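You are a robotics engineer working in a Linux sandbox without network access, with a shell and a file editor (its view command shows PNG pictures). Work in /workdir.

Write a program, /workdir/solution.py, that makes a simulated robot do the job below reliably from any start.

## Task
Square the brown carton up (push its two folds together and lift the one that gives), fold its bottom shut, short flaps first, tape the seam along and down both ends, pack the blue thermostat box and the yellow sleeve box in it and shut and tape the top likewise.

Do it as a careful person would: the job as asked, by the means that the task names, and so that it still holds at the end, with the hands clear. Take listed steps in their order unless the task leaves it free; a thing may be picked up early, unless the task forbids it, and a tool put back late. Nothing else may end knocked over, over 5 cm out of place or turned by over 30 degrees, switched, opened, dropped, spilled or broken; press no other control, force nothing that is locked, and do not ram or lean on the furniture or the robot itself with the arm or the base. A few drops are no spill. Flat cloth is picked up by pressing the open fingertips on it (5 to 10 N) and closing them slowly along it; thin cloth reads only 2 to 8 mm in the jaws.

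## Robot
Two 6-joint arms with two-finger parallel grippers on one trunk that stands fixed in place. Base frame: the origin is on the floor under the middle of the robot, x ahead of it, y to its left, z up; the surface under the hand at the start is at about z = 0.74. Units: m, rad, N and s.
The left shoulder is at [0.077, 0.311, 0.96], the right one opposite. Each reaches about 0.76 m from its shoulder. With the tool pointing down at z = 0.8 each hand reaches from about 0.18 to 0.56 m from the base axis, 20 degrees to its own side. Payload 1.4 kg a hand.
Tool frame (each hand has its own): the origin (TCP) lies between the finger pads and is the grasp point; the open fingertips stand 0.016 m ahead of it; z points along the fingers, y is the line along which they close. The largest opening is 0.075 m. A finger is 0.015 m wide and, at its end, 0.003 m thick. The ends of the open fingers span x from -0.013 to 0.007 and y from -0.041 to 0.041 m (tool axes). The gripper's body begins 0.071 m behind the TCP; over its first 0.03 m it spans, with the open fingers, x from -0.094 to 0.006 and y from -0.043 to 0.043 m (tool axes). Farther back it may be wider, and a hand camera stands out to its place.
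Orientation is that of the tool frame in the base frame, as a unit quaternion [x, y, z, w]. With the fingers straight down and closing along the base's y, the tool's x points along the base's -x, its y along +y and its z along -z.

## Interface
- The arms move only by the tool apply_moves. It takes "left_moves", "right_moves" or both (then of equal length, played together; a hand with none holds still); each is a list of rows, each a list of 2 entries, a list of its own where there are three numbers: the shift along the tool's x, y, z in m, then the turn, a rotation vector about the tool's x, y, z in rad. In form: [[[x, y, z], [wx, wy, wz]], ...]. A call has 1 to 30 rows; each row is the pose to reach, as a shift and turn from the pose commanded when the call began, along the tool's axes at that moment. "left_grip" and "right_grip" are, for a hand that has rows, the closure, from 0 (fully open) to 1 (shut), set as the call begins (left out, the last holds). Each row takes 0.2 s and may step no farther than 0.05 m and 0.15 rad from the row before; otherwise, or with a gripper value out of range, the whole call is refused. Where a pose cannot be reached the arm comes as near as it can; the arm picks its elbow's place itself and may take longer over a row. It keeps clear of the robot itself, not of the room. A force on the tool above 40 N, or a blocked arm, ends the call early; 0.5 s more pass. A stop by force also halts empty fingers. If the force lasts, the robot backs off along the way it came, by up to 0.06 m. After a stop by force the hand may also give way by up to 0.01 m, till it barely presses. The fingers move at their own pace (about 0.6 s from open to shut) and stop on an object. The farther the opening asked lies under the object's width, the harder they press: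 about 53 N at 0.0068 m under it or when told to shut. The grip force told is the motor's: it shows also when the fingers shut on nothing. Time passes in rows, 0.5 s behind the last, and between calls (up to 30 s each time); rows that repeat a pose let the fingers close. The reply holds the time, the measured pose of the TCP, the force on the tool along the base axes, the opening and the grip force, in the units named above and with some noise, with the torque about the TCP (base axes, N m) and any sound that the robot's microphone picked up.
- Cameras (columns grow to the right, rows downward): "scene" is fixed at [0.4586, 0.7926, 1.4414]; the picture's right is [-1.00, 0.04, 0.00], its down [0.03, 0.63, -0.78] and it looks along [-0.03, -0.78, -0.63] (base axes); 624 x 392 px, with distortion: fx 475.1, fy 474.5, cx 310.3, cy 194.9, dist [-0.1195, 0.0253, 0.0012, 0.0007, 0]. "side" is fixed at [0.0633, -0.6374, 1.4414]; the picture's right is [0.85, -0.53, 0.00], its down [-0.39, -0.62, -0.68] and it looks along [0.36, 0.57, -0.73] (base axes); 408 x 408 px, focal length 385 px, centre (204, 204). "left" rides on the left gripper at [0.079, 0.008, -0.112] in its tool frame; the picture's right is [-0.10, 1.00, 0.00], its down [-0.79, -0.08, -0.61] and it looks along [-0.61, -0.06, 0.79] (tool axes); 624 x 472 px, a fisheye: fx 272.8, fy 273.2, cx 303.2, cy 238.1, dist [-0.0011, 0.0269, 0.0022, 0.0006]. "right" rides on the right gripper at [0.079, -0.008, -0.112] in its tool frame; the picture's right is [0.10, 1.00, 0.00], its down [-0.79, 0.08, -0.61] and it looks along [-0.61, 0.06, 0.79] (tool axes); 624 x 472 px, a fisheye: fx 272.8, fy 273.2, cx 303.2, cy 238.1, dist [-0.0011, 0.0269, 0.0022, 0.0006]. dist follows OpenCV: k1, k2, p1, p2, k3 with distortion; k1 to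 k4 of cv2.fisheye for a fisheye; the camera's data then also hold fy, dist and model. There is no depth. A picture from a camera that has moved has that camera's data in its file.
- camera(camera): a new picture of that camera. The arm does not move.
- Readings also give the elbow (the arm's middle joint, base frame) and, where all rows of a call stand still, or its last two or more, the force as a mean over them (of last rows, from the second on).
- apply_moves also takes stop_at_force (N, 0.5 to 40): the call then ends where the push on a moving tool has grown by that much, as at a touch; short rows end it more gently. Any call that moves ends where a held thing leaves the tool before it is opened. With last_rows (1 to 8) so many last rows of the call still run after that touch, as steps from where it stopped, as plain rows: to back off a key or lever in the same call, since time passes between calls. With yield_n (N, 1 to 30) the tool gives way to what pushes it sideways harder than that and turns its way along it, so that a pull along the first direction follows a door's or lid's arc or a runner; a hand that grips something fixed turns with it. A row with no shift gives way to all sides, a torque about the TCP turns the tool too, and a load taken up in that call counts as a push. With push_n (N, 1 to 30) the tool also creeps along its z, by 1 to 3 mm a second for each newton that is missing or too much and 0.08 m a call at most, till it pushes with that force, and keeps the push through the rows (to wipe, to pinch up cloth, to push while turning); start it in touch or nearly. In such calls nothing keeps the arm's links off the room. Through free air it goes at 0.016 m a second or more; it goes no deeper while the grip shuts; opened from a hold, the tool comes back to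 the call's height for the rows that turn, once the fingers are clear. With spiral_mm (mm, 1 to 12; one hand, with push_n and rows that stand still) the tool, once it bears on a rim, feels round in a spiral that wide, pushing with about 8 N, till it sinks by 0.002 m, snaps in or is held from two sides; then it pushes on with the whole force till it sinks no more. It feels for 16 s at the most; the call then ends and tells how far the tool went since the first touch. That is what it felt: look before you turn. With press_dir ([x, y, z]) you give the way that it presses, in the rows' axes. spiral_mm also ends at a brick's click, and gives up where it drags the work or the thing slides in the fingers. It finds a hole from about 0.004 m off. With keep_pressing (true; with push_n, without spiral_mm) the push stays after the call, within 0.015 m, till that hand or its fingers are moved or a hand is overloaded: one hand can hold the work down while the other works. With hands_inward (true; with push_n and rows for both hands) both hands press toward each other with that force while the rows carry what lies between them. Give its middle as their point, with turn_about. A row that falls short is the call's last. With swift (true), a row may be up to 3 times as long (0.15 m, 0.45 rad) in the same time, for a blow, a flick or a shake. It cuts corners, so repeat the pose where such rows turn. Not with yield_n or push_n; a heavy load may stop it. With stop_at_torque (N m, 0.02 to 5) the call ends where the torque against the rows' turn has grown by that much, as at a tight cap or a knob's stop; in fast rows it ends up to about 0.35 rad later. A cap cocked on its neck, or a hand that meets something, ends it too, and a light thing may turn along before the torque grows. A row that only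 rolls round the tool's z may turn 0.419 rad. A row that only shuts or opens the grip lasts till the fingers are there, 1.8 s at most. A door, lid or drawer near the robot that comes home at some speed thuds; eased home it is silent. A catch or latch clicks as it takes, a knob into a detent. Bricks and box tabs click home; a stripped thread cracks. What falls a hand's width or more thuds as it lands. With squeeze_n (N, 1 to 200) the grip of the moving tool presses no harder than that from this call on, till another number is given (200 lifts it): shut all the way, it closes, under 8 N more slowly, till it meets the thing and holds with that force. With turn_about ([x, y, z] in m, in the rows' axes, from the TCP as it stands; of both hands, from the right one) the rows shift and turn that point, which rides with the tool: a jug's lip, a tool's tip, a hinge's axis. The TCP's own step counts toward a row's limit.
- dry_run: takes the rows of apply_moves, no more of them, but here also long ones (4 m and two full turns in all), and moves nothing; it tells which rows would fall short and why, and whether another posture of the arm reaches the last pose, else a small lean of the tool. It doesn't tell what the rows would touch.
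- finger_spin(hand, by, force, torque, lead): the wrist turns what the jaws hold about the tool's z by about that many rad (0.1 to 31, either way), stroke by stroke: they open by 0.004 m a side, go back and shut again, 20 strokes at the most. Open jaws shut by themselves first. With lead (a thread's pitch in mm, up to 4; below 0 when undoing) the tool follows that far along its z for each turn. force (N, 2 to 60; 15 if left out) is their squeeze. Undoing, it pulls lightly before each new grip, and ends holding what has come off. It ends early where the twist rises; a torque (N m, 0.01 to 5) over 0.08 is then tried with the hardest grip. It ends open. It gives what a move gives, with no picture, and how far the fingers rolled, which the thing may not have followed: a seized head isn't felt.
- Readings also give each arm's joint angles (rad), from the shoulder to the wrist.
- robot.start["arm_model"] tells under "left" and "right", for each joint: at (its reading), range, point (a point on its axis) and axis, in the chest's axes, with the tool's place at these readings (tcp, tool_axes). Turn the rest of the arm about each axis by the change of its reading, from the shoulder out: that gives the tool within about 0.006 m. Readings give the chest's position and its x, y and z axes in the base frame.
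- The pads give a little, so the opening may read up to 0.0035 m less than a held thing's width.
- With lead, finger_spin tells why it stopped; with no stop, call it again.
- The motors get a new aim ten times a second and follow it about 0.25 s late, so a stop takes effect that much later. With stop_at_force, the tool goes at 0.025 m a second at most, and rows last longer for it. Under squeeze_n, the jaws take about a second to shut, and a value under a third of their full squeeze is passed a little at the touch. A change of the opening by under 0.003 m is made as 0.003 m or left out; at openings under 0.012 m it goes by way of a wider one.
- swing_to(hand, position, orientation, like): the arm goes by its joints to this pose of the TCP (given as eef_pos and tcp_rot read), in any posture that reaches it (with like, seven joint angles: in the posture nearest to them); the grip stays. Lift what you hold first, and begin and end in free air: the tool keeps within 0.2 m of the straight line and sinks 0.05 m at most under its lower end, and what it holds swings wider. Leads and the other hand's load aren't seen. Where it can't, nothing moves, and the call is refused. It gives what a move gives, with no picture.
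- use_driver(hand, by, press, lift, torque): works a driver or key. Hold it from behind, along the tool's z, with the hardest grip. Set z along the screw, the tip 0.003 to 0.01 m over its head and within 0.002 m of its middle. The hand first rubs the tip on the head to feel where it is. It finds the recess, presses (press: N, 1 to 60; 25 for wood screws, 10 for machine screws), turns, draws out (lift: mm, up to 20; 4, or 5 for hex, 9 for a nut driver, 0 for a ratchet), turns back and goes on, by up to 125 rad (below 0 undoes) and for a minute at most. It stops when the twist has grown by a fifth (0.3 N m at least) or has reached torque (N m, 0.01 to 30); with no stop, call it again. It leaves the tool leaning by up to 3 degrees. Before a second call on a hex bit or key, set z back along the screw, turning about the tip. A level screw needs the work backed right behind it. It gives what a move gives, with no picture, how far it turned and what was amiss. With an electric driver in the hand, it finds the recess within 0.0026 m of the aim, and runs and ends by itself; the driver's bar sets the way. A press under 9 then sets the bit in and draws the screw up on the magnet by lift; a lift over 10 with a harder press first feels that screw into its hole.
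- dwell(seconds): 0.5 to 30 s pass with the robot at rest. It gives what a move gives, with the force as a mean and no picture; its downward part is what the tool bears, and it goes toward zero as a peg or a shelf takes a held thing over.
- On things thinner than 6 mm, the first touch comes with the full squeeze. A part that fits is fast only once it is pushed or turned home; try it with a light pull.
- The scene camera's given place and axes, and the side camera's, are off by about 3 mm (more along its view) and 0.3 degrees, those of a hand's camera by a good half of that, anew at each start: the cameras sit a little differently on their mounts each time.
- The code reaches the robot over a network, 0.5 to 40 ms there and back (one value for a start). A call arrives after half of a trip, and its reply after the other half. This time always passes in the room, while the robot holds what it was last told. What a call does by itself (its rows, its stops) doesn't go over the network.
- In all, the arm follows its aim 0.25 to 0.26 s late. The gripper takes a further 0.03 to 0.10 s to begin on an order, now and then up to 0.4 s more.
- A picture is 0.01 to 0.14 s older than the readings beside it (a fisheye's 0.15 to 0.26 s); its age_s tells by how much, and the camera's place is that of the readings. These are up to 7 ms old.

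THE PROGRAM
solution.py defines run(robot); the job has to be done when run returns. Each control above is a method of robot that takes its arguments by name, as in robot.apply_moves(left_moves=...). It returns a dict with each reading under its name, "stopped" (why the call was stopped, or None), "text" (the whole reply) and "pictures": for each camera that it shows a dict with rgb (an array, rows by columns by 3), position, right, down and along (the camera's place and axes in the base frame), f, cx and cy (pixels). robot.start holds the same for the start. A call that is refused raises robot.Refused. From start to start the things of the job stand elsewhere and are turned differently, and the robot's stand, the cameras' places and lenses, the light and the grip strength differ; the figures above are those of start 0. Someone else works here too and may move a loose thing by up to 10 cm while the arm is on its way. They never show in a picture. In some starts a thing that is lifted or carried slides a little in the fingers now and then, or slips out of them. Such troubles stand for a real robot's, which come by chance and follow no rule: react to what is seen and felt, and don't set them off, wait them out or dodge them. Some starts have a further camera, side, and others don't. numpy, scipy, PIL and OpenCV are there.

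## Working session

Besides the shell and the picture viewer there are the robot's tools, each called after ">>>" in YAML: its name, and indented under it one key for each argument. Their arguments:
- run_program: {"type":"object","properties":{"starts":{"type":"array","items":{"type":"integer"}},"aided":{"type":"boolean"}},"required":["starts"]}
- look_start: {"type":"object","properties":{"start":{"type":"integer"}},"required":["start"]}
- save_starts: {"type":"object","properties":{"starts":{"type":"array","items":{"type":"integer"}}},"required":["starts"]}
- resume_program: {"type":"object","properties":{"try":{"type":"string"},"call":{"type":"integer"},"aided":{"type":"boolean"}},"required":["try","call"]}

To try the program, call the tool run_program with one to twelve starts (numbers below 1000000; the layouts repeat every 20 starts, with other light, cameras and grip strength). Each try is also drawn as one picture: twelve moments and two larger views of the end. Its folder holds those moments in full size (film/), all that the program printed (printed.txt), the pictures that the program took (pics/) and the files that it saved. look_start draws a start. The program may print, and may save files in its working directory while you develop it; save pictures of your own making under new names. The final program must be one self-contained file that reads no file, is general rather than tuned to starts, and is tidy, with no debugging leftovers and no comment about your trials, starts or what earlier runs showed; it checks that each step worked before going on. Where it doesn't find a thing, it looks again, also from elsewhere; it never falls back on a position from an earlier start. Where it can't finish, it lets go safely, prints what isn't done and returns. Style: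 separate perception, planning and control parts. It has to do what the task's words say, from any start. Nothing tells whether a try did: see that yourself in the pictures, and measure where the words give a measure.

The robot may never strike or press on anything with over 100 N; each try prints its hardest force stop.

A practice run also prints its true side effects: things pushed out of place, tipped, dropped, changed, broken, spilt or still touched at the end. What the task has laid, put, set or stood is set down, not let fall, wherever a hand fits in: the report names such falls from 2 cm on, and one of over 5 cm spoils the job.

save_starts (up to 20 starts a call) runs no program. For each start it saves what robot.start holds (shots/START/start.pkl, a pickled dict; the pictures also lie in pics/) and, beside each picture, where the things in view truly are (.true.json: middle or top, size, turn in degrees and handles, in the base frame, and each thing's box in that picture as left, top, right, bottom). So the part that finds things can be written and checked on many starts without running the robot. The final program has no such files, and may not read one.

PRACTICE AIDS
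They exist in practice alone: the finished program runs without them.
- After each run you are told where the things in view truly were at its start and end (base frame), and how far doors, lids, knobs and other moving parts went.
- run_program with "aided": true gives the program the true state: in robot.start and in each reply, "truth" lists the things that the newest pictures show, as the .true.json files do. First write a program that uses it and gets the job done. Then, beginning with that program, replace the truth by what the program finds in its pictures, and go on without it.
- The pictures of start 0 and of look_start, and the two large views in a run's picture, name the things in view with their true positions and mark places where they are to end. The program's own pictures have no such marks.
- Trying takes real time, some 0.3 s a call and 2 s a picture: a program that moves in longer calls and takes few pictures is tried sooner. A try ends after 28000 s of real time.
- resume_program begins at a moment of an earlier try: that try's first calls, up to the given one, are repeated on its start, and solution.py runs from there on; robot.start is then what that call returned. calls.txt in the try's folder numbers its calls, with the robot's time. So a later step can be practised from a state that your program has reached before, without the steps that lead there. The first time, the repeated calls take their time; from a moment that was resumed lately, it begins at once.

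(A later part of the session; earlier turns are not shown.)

View /workdir/v/a.png

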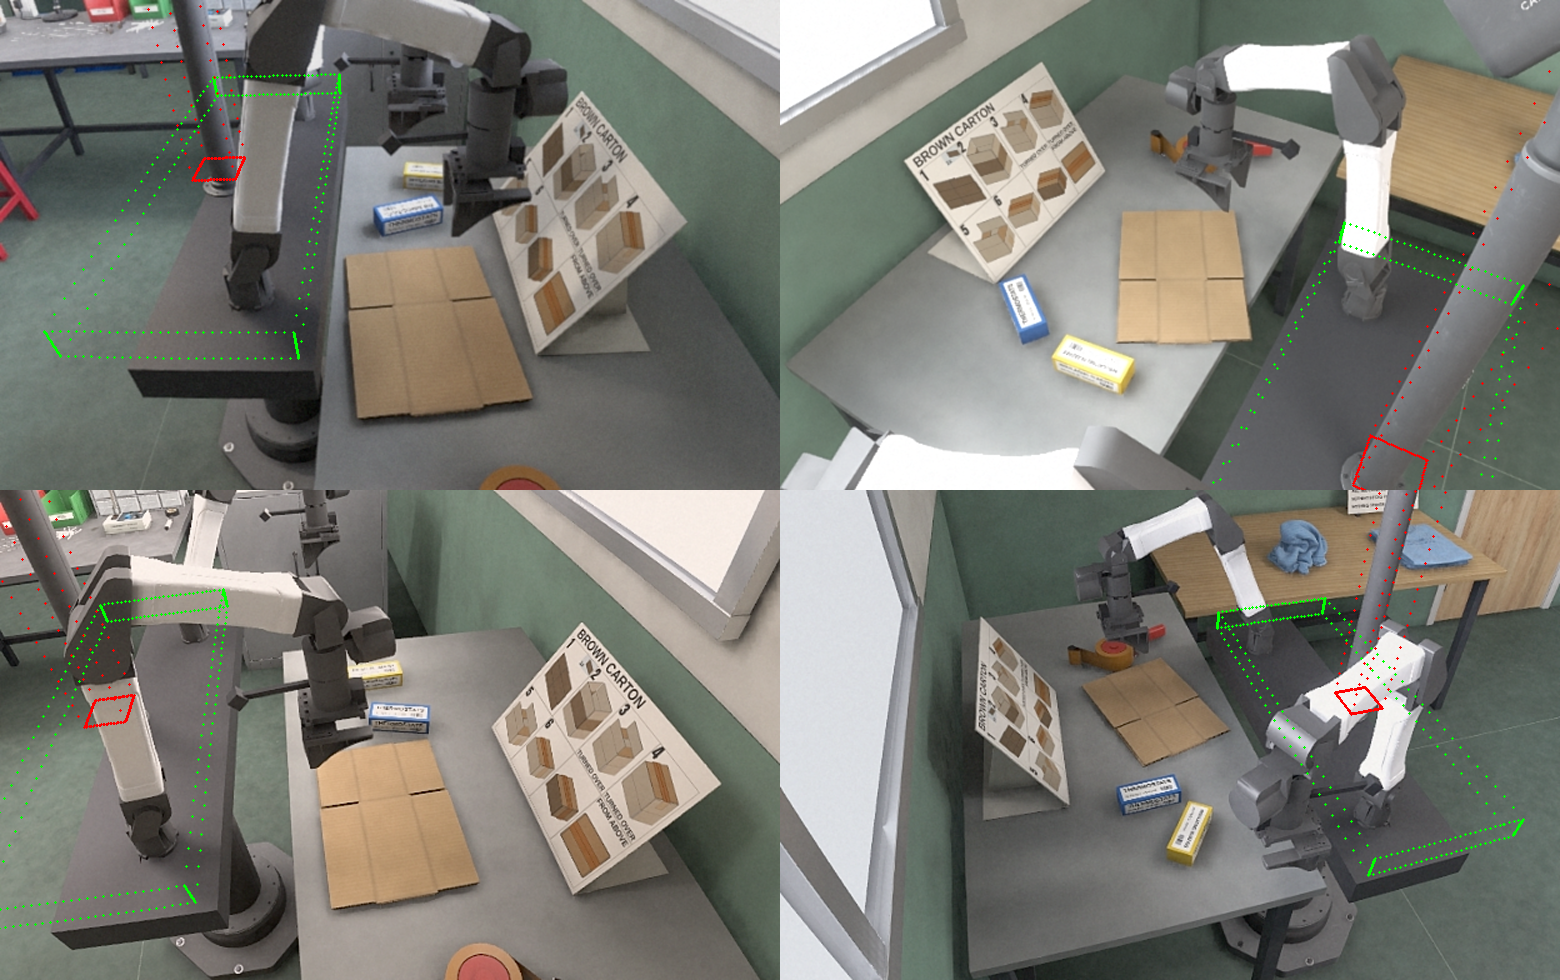

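```bash
cd /workdir; ls src dev; wc -l src/*.py dev/*.py
```

```text
dev:
calfit.py
cam.py
camfits.pkl
col.py
crop.sh
ctl.py
exp1.py
exp10.py
exp11.py
exp12.py
exp13.py
exp14.py
exp15.py
exp16.py
exp17.py
exp18.py
exp19.py
exp2.py
exp20.py
exp21.py
exp22.py
exp23.py
exp24.py
exp25.py
exp3.py
exp4.py
exp5.py
exp5b.py
exp6.py
exp7.py
exp8.py
exp9.py
gun.py
kin.py
lg.sh
lib.py
mk.sh
mock.py
mock2.py
mont.py
opt_tape.py
rec.py
show.sh
t.py

src:
a_geom.py
b_things.py
c_see.py
t_cal.py
t_plan.py
   275 src/a_geom.py
    85 src/b_things.py
   265 src/c_see.py
    36 src/t_cal.py
    67 src/t_plan.py
    27 dev/calfit.py
    34 dev/cam.py
    28 dev/col.py
   105 dev/ctl.py
    24 dev/exp1.py
    82 dev/exp10.py
    97 dev/exp11.py
   131 dev/exp12.py
   141 dev/exp13.py
   149 dev/exp14.py
   153 dev/exp15.py
   157 dev/exp16.py
   141 dev/exp17.py
   145 dev/exp18.py
   164 dev/exp19.py
    15 dev/exp2.py
   171 dev/exp20.py
   180 dev/exp21.py
   193 dev/exp22.py
   197 dev/exp23.py
   191 dev/exp24.py
   215 dev/exp25.py
    17 dev/exp3.py
    28 dev/exp4.py
    21 dev/exp5.py
    24 dev/exp5b.py
    51 dev/exp6.py
    44 dev/exp7.py
    54 dev/exp8.py
    68 dev/exp9.py
    12 dev/gun.py
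    58 dev/kin.py
    27 dev/lib.py
    34 dev/mock.py
    21 dev/mock2.py
    13 dev/mont.py
    25 dev/opt_tape.py
    39 dev/rec.py
    23 dev/t.py
  4027 total
```

```bash
cd /workdir; cat src/a_geom.py src/b_things.py
```

```text
"""Erects a carton, packs two boxes in it and tapes it shut, with two arms.

The parts are geometry, perception, planning, control and the steps of the job.
Places are in the base frame, in metres and newtons. Angles that are written out are degrees.
"""
import cv2
import numpy as np
from scipy.spatial.transform import Rotation

# ---------------------------------------------------------------------------------------------
# Geometry
# ---------------------------------------------------------------------------------------------

DEG = np.pi / 180
TABLE = 0.74
X, Y, Z = np.eye(3)
DOWN = np.diag([-1.0, 1.0, -1.0])
HANDS = ("left", "right")
SIDE = {"left": 1.0, "right": -1.0}
OTHER = {"left": "right", "right": "left"}


class Trouble(Exception):
    """A step did not work."""


def unit(v):
    v = np.asarray(v, float)
    return v / (np.linalg.norm(v, axis=-1, keepdims=True) + 1e-12)


def about(axis, angle):
    """Rotations about a coordinate axis (0, 1 or 2), for an angle or an array of them in rad."""
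    i, j = (axis + 1) % 3, (axis + 2) % 3
    R = np.zeros(np.shape(angle) + (3, 3))
    R[..., axis, axis] = 1
    R[..., i, i] = R[..., j, j] = np.cos(angle)
    R[..., j, i] = np.sin(angle)
    R[..., i, j] = -R[..., j, i]
    return R


def rx(degrees):
    return about(0, degrees * DEG)


def ry(degrees):
    return about(1, degrees * DEG)


def rz(degrees):
    return about(2, degrees * DEG)


def sin(degrees):
    return np.sin(degrees * DEG)


def cos(degrees):
    return np.cos(degrees * DEG)


def wrap(degrees, period=360):
    return (degrees + period / 2) % period - period / 2


def from_rotvec(w):
    return Rotation.from_rotvec(w).as_matrix()


def to_rotvec(R):
    return Rotation.from_matrix(R).as_rotvec()


def frame(z, x):
    """The rotation with this z axis whose x axis is nearest to the one given."""
    z = unit(z)
    x = unit(np.asarray(x, float) - z * (z @ x))
    return np.column_stack([x, np.cross(z, x), z])


def heading(azimuth, dip=0.0):
    return np.array([cos(azimuth) * cos(dip), sin(azimuth) * cos(dip), -sin(dip)])


class Pose:
    """A place and an orientation; pose @ other composes poses or carries points."""

    def __init__(self, p=(0, 0, 0), R=np.eye(3)):
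        self.p, self.R = np.array(p, float), np.array(R, float)

    def __matmul__(self, other):
        if isinstance(other, Pose):
            return Pose(self.p + self.R @ other.p, self.R @ other.R)
        return self.p + np.asarray(other, float) @ self.R.T

    def inv(self):
        return Pose(-self.R.T @ self.p, self.R.T)

    def shifted(self, d):
        return Pose(self.p + d, self.R)

    def raised(self, dz):
        return self.shifted(Z * dz)

    def backed(self, distance):
        return self.shifted(-self.R[:, 2] * distance)

    def toward(self, other, share):
        turn = to_rotvec(self.R.T @ other.R)
        return Pose(self.p + share * (other.p - self.p), self.R @ from_rotvec(share * turn))

    def apart(self, other):
        """Distance and angle in degrees between two poses."""
        turn = np.linalg.norm(to_rotvec(self.R.T @ other.R))
        return np.linalg.norm(self.p - other.p), turn / DEG

    @property
    def yaw(self):
        return np.arctan2(self.R[1, 0], self.R[0, 0]) / DEG


def on_table(x, y, yaw, z=0.0):
    return Pose([x, y, TABLE + z], rz(yaw))


# An arm has six joints, counted without the fixed third reading.

JOINT_LOW = np.array([-2.583, -1.535, 0.49, -1.535, 0.035, -2.059])
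JOINT_HIGH = np.array([3.019, 2.059, 3.054, 1.535, 3.106, 2.059])
UPPER_ARM = np.array([0, 0, 0.264])
FOREARM = np.array([0.245, 0, 0.06])
WRIST = np.array([0, 0, -0.074])
HAND = np.array([0.044, 0, 0.1663])
FINGERTIP = np.array([0, 0, 0.016])
OPEN = 0.075
MOTOR_STIFFNESS = np.array([120, 120, 120, 13, 13, 10])
LINK_GIVE = np.array([0, 0.05, 0.06, 0.35, 0.5, 0]) * DEG
# How far an arm may truly be from its readings: joint angles, base, camera place, camera axes.
ARM_DOUBTS = np.array([0.5, 0.7, 0.6, 4, 1.6, 4] + [0.003] * 3 + [0.0017] * 3 + [0.2] * 3)


def row_of_spheres(a, b, count, radius):
    return [(*p, radius) for p in np.linspace(a, b, count)]


# The arm's bulk, as spheres (x, y, z, radius) in the frames of its links.
LINK_SPHERES = (
    np.array(row_of_spheres((0, 0, 0.05), UPPER_ARM, 5, 0.042)),
    np.array(row_of_spheres((0, 0.018, 0), (0.06, 0.018, 0.06), 2, 0.04)
             + row_of_spheres((0, -0.018, 0), (0.06, -0.018, 0.06), 2, 0.04)
             + row_of_spheres((0.1, 0, 0.06), FOREARM, 5, 0.034)),
    np.array(row_of_spheres((0, 0, 0), WRIST, 3, 0.037) + [(0.05, 0, -0.074, 0.03)]))
BODY_SPHERES = np.array(
    [(x, y, -0.088, 0.021) for x in (-0.074, -0.044, -0.014) for y in (-0.024, 0.024)]
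    + row_of_spheres((-0.044, 0, -0.12), (-0.044, 0, -0.175), 3, 0.033)
    + row_of_spheres((0.005, 0, -0.143), (0.055, 0, -0.132), 3, 0.009)
    + [(0.086, 0, -0.128, 0.021)])
FINGER_SPHERES = np.array([
    (0, 0.002, 0.009, 0.007), (-0.008, 0.006, -0.008, 0.011), (-0.008, 0.011, -0.03, 0.014),
    (-0.032, 0.011, -0.032, 0.013), (-0.011, 0.015, -0.055, 0.017),
    (-0.044, 0.015, -0.053, 0.017), (-0.078, 0.015, -0.056, 0.017)])


def hand_spheres(opening):
    finger = FINGER_SPHERES + [0, opening / 2, 0, 0]
    return np.vstack([finger, finger * [1, -1, 1, 1], BODY_SPHERES])


def nudged(pose, change):
    """A pose shifted (m) and turned (degrees) along its own axes."""
    return pose @ Pose(change[:3], from_rotvec(change[3:] * DEG))


def joint_margin(q):
    return np.minimum(q - JOINT_LOW, JOINT_HIGH - q).min(axis=-1)


class Arm:
    """An arm's kinematics in terms of its readings. Without errors (see ARM_DOUBTS) it is the
    ideal arm that the robot itself reckons with; with them, the arm as it truly stands."""

    def __init__(self, hand, errors=None):
        self.hand, self.sign = hand, -SIDE[hand]
        self.base = np.array([0.06, 0.3 * SIDE[hand], 0.96])
        self.offsets, self.give, self.mount_error = np.zeros(6), np.zeros(6), np.zeros(6)
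        if errors is not None:
            # The readings' place is true at the arm's home, whatever the joints' errors are.
            home = Pose([0.35, 0.3 * SIDE[hand], 0.95], DOWN)
            q = self.joints(home)
            self.offsets, self.give, self.mount_error = errors[:6] * DEG, LINK_GIVE, errors[9:]
            self.base = self.base + home.p - self.tool(q).p + errors[6:9]

    def links(self, q):
        """Origins and rotations of upper arm, forearm, wrist and tool, for arrays of angles."""
        q, s = np.asarray(q, float) + self.offsets, self.sign
        waist = about(2, s * q[..., 0])
        upper = waist @ about(1, q[..., 1])
        fore = upper @ about(1, q[..., 2] - np.pi / 2)
        wrist = fore @ about(1, q[..., 3] - np.pi / 2)
        tool = wrist @ about(0, -s * (q[..., 4] - np.pi / 2)) @ about(2, -s * q[..., 5]) @ DOWN
        shoulder = self.base + 0.02 * waist[..., 0]
        elbow = shoulder + upper @ UPPER_ARM
        bend = elbow + fore @ FOREARM
        return (shoulder, upper), (elbow, fore), (bend, wrist), (
            bend + wrist @ WRIST + tool @ HAND, tool)

    def torques(self, q, loads):
        """Joint torques with which the hand exerts these (force, point) loads."""
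        (shoulder, upper), (elbow, _), (bend, wrist), (_, tool) = self.links(q)
        s, centre = self.sign, bend + wrist @ WRIST
        points = np.array([self.base, shoulder, elbow, bend, centre, centre])
        axes = np.array([s * Z, *[upper[:, 1]] * 3, -s * wrist[:, 0], s * tool[:, 2]])
        return sum((np.cross(at - points, force) * axes).sum(axis=1) for force, at in loads)

    def sag(self, q):
        """How far the links give under the arm's own weight."""
        if not self.give.any():
            return 0
        tcp, tool = self.links(q)[3]
        torques = self.torques(q, [(-7 * Z, tcp + tool @ [-0.04, 0, -0.095])])
        return self.give * torques * [0, 3.9, 2.7, 1.2, 1, 0]

    def tool(self, q):
        return Pose(*self.links(q + self.sag(q))[3])

    def joints(self, pose):
        """Elbow-up readings for a tool pose; beyond reach the arm is stretched toward it."""
        centre = pose.p - pose.R @ HAND - self.base
        waist = np.arctan2(centre[1], centre[0])
        M = about(2, -waist) @ pose.R @ DOWN
        pitch = np.arctan2(M[0, 2], M[2, 2])
        sway, roll = -np.arcsin(np.clip(M[1, 2], -1, 1)), np.arctan2(M[1, 0], M[1, 1])
        out = np.hypot(centre[0], centre[1]) - 0.02 - WRIST[2] * np.sin(pitch)
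        up = centre[2] - WRIST[2] * np.cos(pitch)
        a, b = UPPER_ARM[2], np.linalg.norm(FOREARM)
        bend = np.arccos(np.clip((out * out + up * up - a * a - b * b) / (2 * a * b), -1, 1))
        shoulder = np.arctan2(out, up) - np.arctan2(b * np.sin(bend), a + b * np.cos(bend))
        elbow, s = bend + np.arctan2(FOREARM[2], FOREARM[0]), self.sign
        q = np.array([s * waist, shoulder, elbow, pitch - shoulder - elbow + np.pi,
                      np.pi / 2 - s * sway, -s * roll]) - self.offsets
        return q - self.sag(q)

    def margin(self, q):
        """How far the joints are from their limits, in rad."""
        return np.minimum(joint_margin(q), joint_margin(q + self.offsets))

    def spheres(self, q, tool_spheres):
        """Centres (..., n, 3) and radii (n) of the arm with the given spheres on its tool."""
        groups = LINK_SPHERES + (tool_spheres,)
        centres = [origin[..., None, :] + group[:, :3] @ np.swapaxes(R, -1, -2)
                   for (origin, R), group in zip(self.links(q), groups)]
        return np.concatenate(centres, axis=-2), np.concatenate([g[:, 3] for g in groups])


IDEAL = {hand: Arm(hand) for hand in HANDS}


class Block:
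    """A box with its pose at the middle."""

    def __init__(self, pose, size):
        self.pose, self.half = pose, np.array(size, float) / 2

    def distance(self, points):
        beyond = np.abs((points - self.pose.p) @ self.pose.R) - self.half
        return np.linalg.norm(np.maximum(beyond, 0), axis=-1) + np.minimum(beyond.max(axis=-1), 0)

    def corners(self):
        signs = [(x, y, z) for x in (-1, 1) for y in (-1, 1) for z in (-1, 1)]
        return self.pose @ (self.half * signs)


SHELF = Block(Pose([-0.02, 0, 0.895]), [0.32, 0.84, 0.05])
MAST = Block(Pose([-0.06, 0, 1.3]), [0.08, 0.08, 0.8])


# ---------------------------------------------------------------------------------------------
# The things of the job, as sets of blocks with a few named measures
# ---------------------------------------------------------------------------------------------

class Thing:
    """Something on the table. Its measures are attributes; but() gives a changed copy."""

    def __init__(self, **measures):
        self.__dict__.update(measures)

    def but(self, **measures):
        return type(self)(**{**self.__dict__, **measures})

    @property
    def base(self):
        return on_table(self.x, self.y, self.yaw)

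    def moved_from(self, other):
        """How far it lies from another estimate; a degree counts as 2 mm."""
        shift = np.hypot(self.x - other.x, self.y - other.y)
        return shift + 0.002 * abs(wrap(self.yaw - other.yaw))


LENGTH, WIDTH, HEIGHT, FLAP, CARD = 0.21, 0.15, 0.101, 0.075, 0.0036
FLAPS = ("near", "left", "far", "right")


class Carton(Thing):
    """The tube of four walls with its flaps.

    Its own frame has x across, y along the seam and z along the tube, toward the four flaps that
    are being worked on. These are named as seen from the robot and bent inward by so many degrees;
    'under' is the bend of the four at the other end. 'wall' is 90 when it is square. It lies with
    its z toward the robot, or stands.
    """

    lying, wall, under, pitch = False, 90.0, 0.0, 0.0
    near = left = far = right = 0.0
    colour = "card"

    @property
    def pose(self):
        if self.lying:
            return self.base @ Pose(Z * (CARD + WIDTH * sin(self.wall) / 2), ry(-90))
        below = FLAP if self.under < 45 else CARD / 2
        return self.base @ Pose(Z * below, ry(self.pitch)) @ Pose(Z * HEIGHT / 2)

    @property
    def rim(self):
        """The frame at the middle of the long flaps' hinges."""
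        return self.pose @ Pose(Z * HEIGHT / 2)

    def walls(self):
        """For each wall its length and its frame: x outward, y along it."""
        h, s = WIDTH * sin(self.wall) / 2, WIDTH * cos(self.wall) / 2
        walls = {"near": (LENGTH, (-h, s), 180), "far": (LENGTH, (h, -s), 0),
                 "left": (WIDTH, (0, LENGTH / 2), self.wall),
                 "right": (WIDTH, (0, -LENGTH / 2), self.wall + 180)}
        pose = self.pose
        return {name: (length, pose @ Pose([*at, 0], rz(turn)) @ Pose(X * CARD / 2))
                for name, (length, at, turn) in walls.items()}

    def hinge(self, name):
        """The frame on a flap's hinge: x outward, z along the unbent flap."""
        length, wall = self.walls()[name]
        return wall @ Pose(Z * (HEIGHT / 2 - CARD * (length == WIDTH)))

    def blocks(self):
        blocks = []
        for name, (length, wall) in self.walls().items():
            half = HEIGHT / 2 - CARD * (length == WIDTH)
            blocks.append(Block(wall, [CARD, length, 2 * half]))
            for end, bend in ((np.eye(3), getattr(self, name)), (rx(180), self.under)):
                hinge = wall @ Pose(end[:, 2] * half, end @ ry(-bend))
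                blocks.append(Block(hinge @ Pose(Z * FLAP / 2), [CARD, length - 0.005, FLAP]))
        return blocks

    def hull(self):
        """One block round it."""
        pose = self.pose
        corners = pose.inv() @ np.vstack([block.corners() for block in self.blocks()])
        low, high = corners.min(axis=0), corners.max(axis=0)
        return Block(pose @ Pose((low + high) / 2), high - low)
```

```bash
cd /workdir; cat src/c_see.py src/t_plan.py dev/lib.py
```

```text
# ---------------------------------------------------------------------------------------------
# Perception
# ---------------------------------------------------------------------------------------------

def ramp(value, low, high):
    return np.clip((value - low) / (high - low), 0, 1)


def smooth(image, sigma):
    return cv2.GaussianBlur(image, (0, 0), sigma)


def lookup(image, uv):
    """An image's values at pixel positions (..., 2), interpolated; 0 outside of it."""
    flat = np.asarray(uv, np.float32).reshape(-1, 2)
    count = len(flat)
    flat = np.pad(flat, ((0, -count % 256 + 256), (0, 0))).reshape(-1, 256, 2)
    values = cv2.remap(image, flat, None, cv2.INTER_LINEAR)
    return values.ravel()[:count].reshape(np.shape(uv)[:-1])


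def cast(origin, rays, blocks):
    """How far each ray runs to the first block; infinity where it meets none."""
    reach = np.full(rays.shape[:-1], np.inf)
    for block in blocks:
        local = rays @ block.pose.R + 1e-12
        middle = ((block.pose.p - origin) @ block.pose.R) / local
        half = block.half / np.abs(local)
        enter, leave = (middle - half).max(axis=-1), (middle + half).min(axis=-1)
        reach = np.where((enter < leave) & (enter > 0), np.minimum(reach, enter), reach)
    return reach


FINGER_HULL = np.array([
    (x, y, z) for x, thickness, z in ((0.007, 0.003, 0.016), (-0.01, 0.003, 0.016),
                                      (0.007, 0.02, -0.03), (0.007, 0.032, -0.06),
                                      (0.007, 0.032, -0.075), (-0.094, 0.032, -0.055))
    for y in (0, thickness)])
HOUSING_HULL = np.array([(x, y, z) for x in (0.012, -0.094) for y in (-0.05, 0.05)
                         for z in (-0.066, -0.11, -0.2)])


class Picture:
    """A picture with its lens, the camera's pose and how well that is known (m, degrees)."""

    def __init__(self, data, camera, doubt, spheres=None):
        self.data, self.camera, self.doubt, self.spheres = data, camera, doubt, spheres
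        self.fisheye = data.get("model") == "fisheye"
        self.focal = np.array([data["f"], data.get("fy") or data["f"]], float)
        self.middle = np.array([data["cx"], data["cy"]], float)
        self.dist = np.zeros(5) if data.get("dist") is None else np.array(data["dist"], float)
        self.rgb = smooth(np.asarray(data["rgb"], np.float32), 0.6)
        rows, columns = np.indices(self.rgb.shape[:2])
        self.usable = np.ones(rows.shape, np.float32)
        if self.fisheye:
            self.usable[np.hypot(columns - self.middle[0], rows - self.middle[1]) > 305] = 0
        self.maps = {}
        self._balance()

    def _balance(self):
        """Colour as warmth (red over blue) and greenness, both nought for the picture's greys."""
        r, g, b = np.log(np.moveaxis(self.rgb, -1, 0) + 4)
        warm, green = r - b, g - (r + b) / 2
        self.light = self.rgb.max(axis=-1)
        grey = (np.abs(warm) < 0.25) & (np.abs(green) < 0.06) & (np.abs(self.light - 140) < 100)
        if grey.sum() > 2000:
            warm, green = warm - np.median(warm[grey]), green - np.median(green[grey])
        self.warm, self.green = warm, green

    def hide(self, points, border=5):
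        """Marks the outline round these points as not to be used."""
        outline = cv2.convexHull(self.project(points).round().astype(np.int32))
        cv2.fillConvexPoly(self.usable, outline, 0)
        cv2.polylines(self.usable, [outline], True, 0, 2 * border)

    def hide_gripper(self, tool, opening):
        self.hide(tool @ HOUSING_HULL)
        for side in (1, -1):
            self.hide(tool @ ((FINGER_HULL + Y * opening / 2) * [1, side, 1]))

    def project(self, points, camera=None):
        camera = camera or self.camera
        x, y, z = np.moveaxis((points - camera.p) @ camera.R, -1, 0)
        k = self.dist
        if self.fisheye:
            radius = np.hypot(x, y) + 1e-12
            angle = np.minimum(np.arctan2(radius, z), 1.6)
            scale = angle * np.polyval([*k[3::-1], 1], angle ** 2) / radius
            return self.middle + self.focal * np.stack([x * scale, y * scale], axis=-1)
        x, y = x / np.maximum(z, 1e-3), y / np.maximum(z, 1e-3)
        return self.middle + self.focal * self._distort(np.stack([x, y], axis=-1))

    def _distort(self, xy):
        k, (x, y) = self.dist, np.moveaxis(xy, -1, 0)
        r2 = np.minimum(x * x + y * y, 1.2)
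        gain = 1 + r2 * (k[0] + r2 * (k[1] + r2 * k[4]))
        return np.stack([x * gain + 2 * k[2] * x * y + k[3] * (r2 + 2 * x * x),
                         y * gain + k[2] * (r2 + 2 * y * y) + 2 * k[3] * x * y], axis=-1)

    def rays(self, uv, camera=None):
        seen = (np.asarray(uv, float) - self.middle) / self.focal
        if self.fisheye:
            angle = radius = np.linalg.norm(seen, axis=-1, keepdims=True) + 1e-12
            for _ in range(6):
                angle = radius / np.polyval([*self.dist[3::-1], 1], angle ** 2)
            local = np.concatenate([seen / radius * np.sin(angle), np.cos(angle)], axis=-1)
        else:
            xy = seen
            for _ in range(8):
                xy = xy + seen - self._distort(xy)
            local = unit(np.concatenate([xy, np.ones_like(xy[..., :1])], axis=-1))
        return local @ (camera or self.camera).R.T

    def clear_view(self, points, camera=None):
        """Whether these points are in the picture with no part of the robot before them."""
        camera = camera or self.camera
        distance = np.linalg.norm(points - camera.p, axis=-1)
        rays = unit(points - camera.p)
        clear = lookup(self.usable, self.project(points, camera)) > 0.99
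        clear &= cast(camera.p, rays, [SHELF, MAST]) > distance
        if self.spheres is not None:
            centres, radii = self.spheres[0] - camera.p, self.spheres[1] + 0.008
            along = rays @ centres.T
            hit = ((centres ** 2).sum(axis=-1) - along ** 2 < radii ** 2) & (along > 0)
            clear &= ~(hit & (along < distance[..., None] + radii)).any(axis=-1)
        return clear

    def map(self, colour):
        """For each pixel, how much it looks like this colour, from 0 to 1."""
        if colour not in self.maps:
            self.maps[colour] = COLOURS[colour](self).astype(np.float32)
        return self.maps[colour]


def card_colour(p):
    return ramp(p.warm, 0.17, 0.37) * ramp(np.abs(p.green - 0.045), 0.2, 0.12)


COLOURS = {"card": card_colour}
EDGE_SPACING = 7.0


def outline(picture, camera, blocks):
    """Samples of the blocks' common outline: block numbers, points in the blocks' own frames,
    and the directions, square to the line of sight, that lead out of the outline."""
    numbers, spots, outward = [], [], []
    for number, block in enumerate(blocks):
        eye = block.pose.inv() @ camera.p
        for axis in range(3):
            i, j = (axis + 1) % 3, (axis + 2) % 3
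            for a, b in ((1, 1), (1, -1), (-1, 1), (-1, -1)):
                if (a * eye[i] > block.half[i]) == (b * eye[j] > block.half[j]):
                    continue
                middle, along = np.zeros(3), np.eye(3)[axis]
                middle[[i, j]] = a * block.half[i], b * block.half[j]
                ends = unit([middle - eye + along * block.half[axis] * s for s in (1, -1)])
                count = int(np.linalg.norm(ends[0] - ends[1]) * picture.focal[0] / EDGE_SPACING)
                normal = unit(np.cross(along, middle - eye))
                normal = block.pose.R @ normal * np.sign(normal @ middle)
                for share in (np.arange(count) + 0.5) / max(count, 1):
                    numbers.append(number)
                    spots.append(middle + along * block.half[axis] * (2 * share - 1))
                    outward.append(normal)
    numbers, spots = np.array(numbers, int), np.reshape(spots, (-1, 3))
    outward = np.reshape(outward, (-1, 3))
    points = place_spots(blocks, numbers, spots)
    keep = picture.clear_view(points, camera)
    for pixels in (0.2, 3.0):
        beside = unit(points - camera.p) + outward * pixels / picture.focal[0]
        keep &= np.isinf(cast(camera.p, beside, blocks))
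    return numbers[keep], spots[keep], outward[keep]


def place_spots(blocks, numbers, spots):
    origins = np.array([block.pose.p for block in blocks])[numbers]
    rotations = np.array([block.pose.R for block in blocks])[numbers]
    return origins + np.einsum("nij,nj->ni", rotations, spots)


def find_edges(picture, camera, colour, points, outward, reach):
    """Looks along the outward directions for where the colour ends. Returns the normals, in the
    camera's frame, of the planes of sight through the edges, and which of them were found."""
    depth = 4
    steps = np.arange(-reach - depth, reach + depth + 1) / picture.focal[0]
    sight = unit(points - camera.p)
    uv = picture.project(camera.p + sight[:, None] + outward[:, None] * steps[:, None], camera)
    profile, usable = lookup(picture.map(colour), uv), lookup(picture.usable, uv) > 0.99
    windows = np.lib.stride_tricks.sliding_window_view(profile, 2 * depth + 1, axis=1)
    whole = np.lib.stride_tricks.sliding_window_view(usable, 2 * depth + 1, axis=1).all(axis=-1)
    drop = (windows[..., :depth].mean(axis=-1) - windows[..., depth + 1:].mean(axis=-1)) * whole
    offsets = np.arange(-reach, reach + 1)
    best = np.argmax(drop - 0.25 * np.abs(offsets) / reach, axis=1)
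    rows = np.arange(len(best))
    window = windows[rows, best]
    inner, outer = window[:, :2].mean(axis=1), window[:, -2:].mean(axis=1)
    share = np.clip((window - outer[:, None]) / np.maximum(inner - outer, 0.2)[:, None], 0, 1)
    angle = (offsets[best] + share.sum(axis=1) - depth - 0.5) / picture.focal[0]
    return unit(outward - sight * angle[:, None]) @ camera.R, drop[rows, best] > 0.5


class Fit:
    """Fits a thing's outline to pictures. 'doubts' names the measures that may change, and by how
    much; each camera may shift within its own doubt.

    Afterward: thing, cameras, errors (of the measures), seen (edge samples in view) and match
    (the share of them that lie on an edge of the thing's colour).
    """

    EDGE_NOISE = 2.5

    def __init__(self, thing, doubts, pictures, reaches=(16, 10, 6, 4)):
        self.guess, self.names, self.pictures = thing, list(doubts), pictures
        self.scale = np.concatenate([list(doubts.values())]
                                    + [np.repeat(p.doubt, 3) for p in pictures])
        state = np.zeros(len(self.scale))
        for reach in reaches:
            edges = self._measure(state, reach)
            state = self._solve(state, edges, reach)
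        self.thing, self.cameras = self._unpack(state)
        errors = np.sqrt(np.diag(np.linalg.inv(self.information))) * self.scale
        self.errors = dict(zip(self.names, errors))
        self.match = (np.abs(self._misses(state, edges)) < 2.5).sum() / max(self.seen, 1)

    def _unpack(self, state):
        change, count = state * self.scale, len(self.names)
        thing = self.guess.but(**{name: getattr(self.guess, name) + value
                                  for name, value in zip(self.names, change)})
        shifts = change[count:].reshape(-1, 6)
        return thing, [nudged(p.camera, shift) for p, shift in zip(self.pictures, shifts)]

    def _measure(self, state, reach):
        thing, cameras = self._unpack(state)
        blocks, edges, self.seen = thing.blocks(), [], 0
        for picture, camera in zip(self.pictures, cameras):
            numbers, spots, outward = outline(picture, camera, blocks)
            points = place_spots(blocks, numbers, spots)
            planes, found = find_edges(picture, camera, thing.colour, points, outward, reach)
            edges.append((numbers[found], spots[found], planes[found]))
            self.seen += len(found)
        return edges

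    def _misses(self, state, edges, blocks=None):
        """How many pixels each sample lies off its edge."""
        thing, cameras = self._unpack(state)
        blocks, misses = blocks or thing.blocks(), []
        for picture, camera, (numbers, spots, planes) in zip(self.pictures, cameras, edges):
            sight = unit(place_spots(blocks, numbers, spots) - camera.p) @ camera.R
            misses.append((sight * planes).sum(axis=1) * picture.focal[0])
        return np.concatenate(misses)

    def _solve(self, state, edges, reach):
        blocks = self._unpack(state)[0].blocks()
        misses = self._misses(state, edges, blocks)
        slopes = np.column_stack([
            self._misses(state + step, edges, None if k < len(self.names) else blocks) - misses
            for k, step in enumerate(np.eye(len(state)) * 0.01)]) / 0.01
        change = np.zeros(len(state))
        for width in np.geomspace(2 * reach, max(reach / 3, 1.5), 8):
            weights = 1 / (1 + ((misses + slopes @ change) / width) ** 2) ** 2
            weighted = slopes.T * weights / self.EDGE_NOISE ** 2
            self.information = weighted @ slopes + np.eye(len(state))
            change = -np.linalg.solve(self.information, weighted @ misses + state)
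        return state + change


WANTED_GAP = 0.025


class Surroundings:
    """What one arm has to keep clear of: the table, blocks and the other arm."""

    def __init__(self, hand, tool_spheres, blocks, other_arm):
        self.hand, self.tool_spheres = hand, tool_spheres
        self.blocks, self.other_arm = blocks, other_arm

    def gap(self, q):
        """The least distance to anything, for arrays of joint angles."""
        centres, radii = arm_spheres(self.hand, q, self.tool_spheres)
        gap = centres[..., 2] - TABLE
        for block in self.blocks + [MAST]:
            gap = np.minimum(gap, block.distance(centres))
        beyond_shoulder = np.arange(len(radii)) >= len(LINK_SPHERES[0])
        gap = np.where(beyond_shoulder, np.minimum(gap, SHELF.distance(centres)), gap)
        others, sizes = self.other_arm
        squares = (centres ** 2).sum(-1)[..., None] + (others ** 2).sum(-1) - 2 * centres @ others.T
        gap = np.minimum(gap, (np.sqrt(np.maximum(squares, 0)) - sizes).min(axis=-1))
        return (gap - radii).min(axis=-1)


def sample_routes(knots, count):
    """Evenly spread joint angles (routes, count, 6) along routes (routes, knots, 6)."""
    legs = np.abs(np.diff(knots, axis=1)).max(axis=-1) + 1e-6
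    marks = np.cumsum(legs, axis=1) - legs
    along = np.linspace(0, 1, count)[None] * legs.sum(axis=1)[:, None]
    shares = np.clip((along[:, :, None] - marks[:, None]) / legs[:, None], 0, 1)
    return knots[:, :1] + shares @ np.diff(knots, axis=1)


def find_route(room, start, goal):
    """Joint-space knots from start to goal that keep clear, as short as a random search finds."""
    rng = np.random.default_rng(0)
    ends = [(q, room.gap(q) - 0.003) for q in (start, goal)]

    def slack(knots, count):
        q = sample_routes(knots, count)
        needed = WANTED_GAP
        for end, gap in ends:
            needed = np.minimum(needed, gap + 0.03 * np.abs(q - end).max(axis=-1))
        return (room.gap(q) - needed).min(axis=1)

    best = np.array([start, goal])
    best_slack = slack(best[None], 60)[0]
    for vias, spread in ((1, 0.2), (1, 0.45), (2, 0.3), (2, 0.55), (3, 0.4), (3, 0.7), (3, 0.15)):
        if best_slack >= 0:
            return best
        middle = sample_routes(best[None], vias + 2)[0]
        knots = middle + spread * rng.normal(size=(240, vias + 2, 6)) * [0.7, 0.7, 0.7, 1, 1, 1]
        knots = np.clip(knots, JOINT_LOW + 0.05, JOINT_HIGH - 0.05)
        knots[:, 0], knots[:, -1] = start, goal
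        knots = knots[np.argsort(np.linalg.norm(np.diff(knots, axis=1), axis=-1).sum(axis=1))]
        rough = slack(knots, 14)
        for k in np.argsort(-np.minimum(rough, 0), kind="stable")[:25]:
            fine = slack(knots[k:k + 1], 80)[0]
            if fine > best_slack:
                best, best_slack = knots[k], fine
            if best_slack >= 0:
                break
    if best_slack < -0.015:
        raise Trouble(f"no clear way for the {room.hand} arm")
    return best
import pickle,glob,json,time
for _f in sorted(glob.glob('/workdir/src/[a-h]_*.py')): exec(compile(open(_f).read(),_f,'exec'))
np.set_printoptions(precision=4,suppress=True,linewidth=170)
def rq(r,h):
    a=list(r[h+'_joint angles']); return np.array(a[:2]+a[3:])
def rpose(r,h): return Pose(r[h+'_eef_pos'],Rotation.from_quat(r[h+'_tcp_rot']).as_matrix())
def campose(d): return Pose(d['position'],frame(d['along'],d['right']))
def draw(pic,blocks,cam=None,scale=1,mask=True,col=(0,255,0),im=None):
    cam=cam or pic.camera
    if im is None:
        im=np.asarray(pic.data['rgb'])[:,:,::-1].astype(float); im=255*(im/255)**.8
        if mask: im[pic.usable<.5]*=[1,.7,.7]
        im=cv2.resize(im.astype(np.uint8),None,fx=scale,fy=scale,interpolation=cv2.INTER_CUBIC if scale>1 else cv2.INTER_AREA)
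    if blocks:
        n,s,o=outline(pic,cam,blocks)
        for u in pic.project(place_spots(blocks,n,s),cam): cv2.circle(im,tuple((((u+.5)*scale-.5)*8).round().astype(int)),8,col,-1,cv2.LINE_AA,3)
    return im
def sheet(ims,cols,name='a'):
    h=max(i.shape[0] for i in ims); w=max(i.shape[1] for i in ims); ims=[np.pad(i,((0,h-i.shape[0]),(0,w-i.shape[1]),(0,0))) for i in ims]
    while len(ims)%cols: ims.append(ims[0]*0)
    cv2.imwrite(f'/workdir/v/{name}.png',np.vstack([np.hstack(ims[i:i+cols]) for i in range(0,len(ims),cols)]))
def label(im,t):
    cv2.putText(im,str(t),(4,14),0,.45,(0,255,255),1,cv2.LINE_AA); return im
def true_flat(T):
    c=np.array(T['brown carton']['centre']); parts=[(np.array(T[k]['centre']),l) for k,l in (('brown carton back wall',(0,-.15)),('brown carton back top flap',(.088,-.15)),('brown carton back bottom flap',(-.088,-.15)),('brown carton front top flap',(.088,0)),('brown carton front bottom flap',(-.088,0)),('brown carton left wall',(0,.03)),('brown carton right wall',(0,-.18)),('brown carton',(0,0))) if k in T]
    A=np.array([complex(*p[:2]) for p,l in parts]); B=np.array([complex(*l) for p,l in parts]); w=((A-A.mean())*np.conj(B-B.mean())).sum(); w/=abs(w); m=A.mean()+w*(-.075j-B.mean())
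    return Carton(x=m.real,y=m.imag,yaw=np.angle(w)/DEG,lying=True,wall=2.)
```

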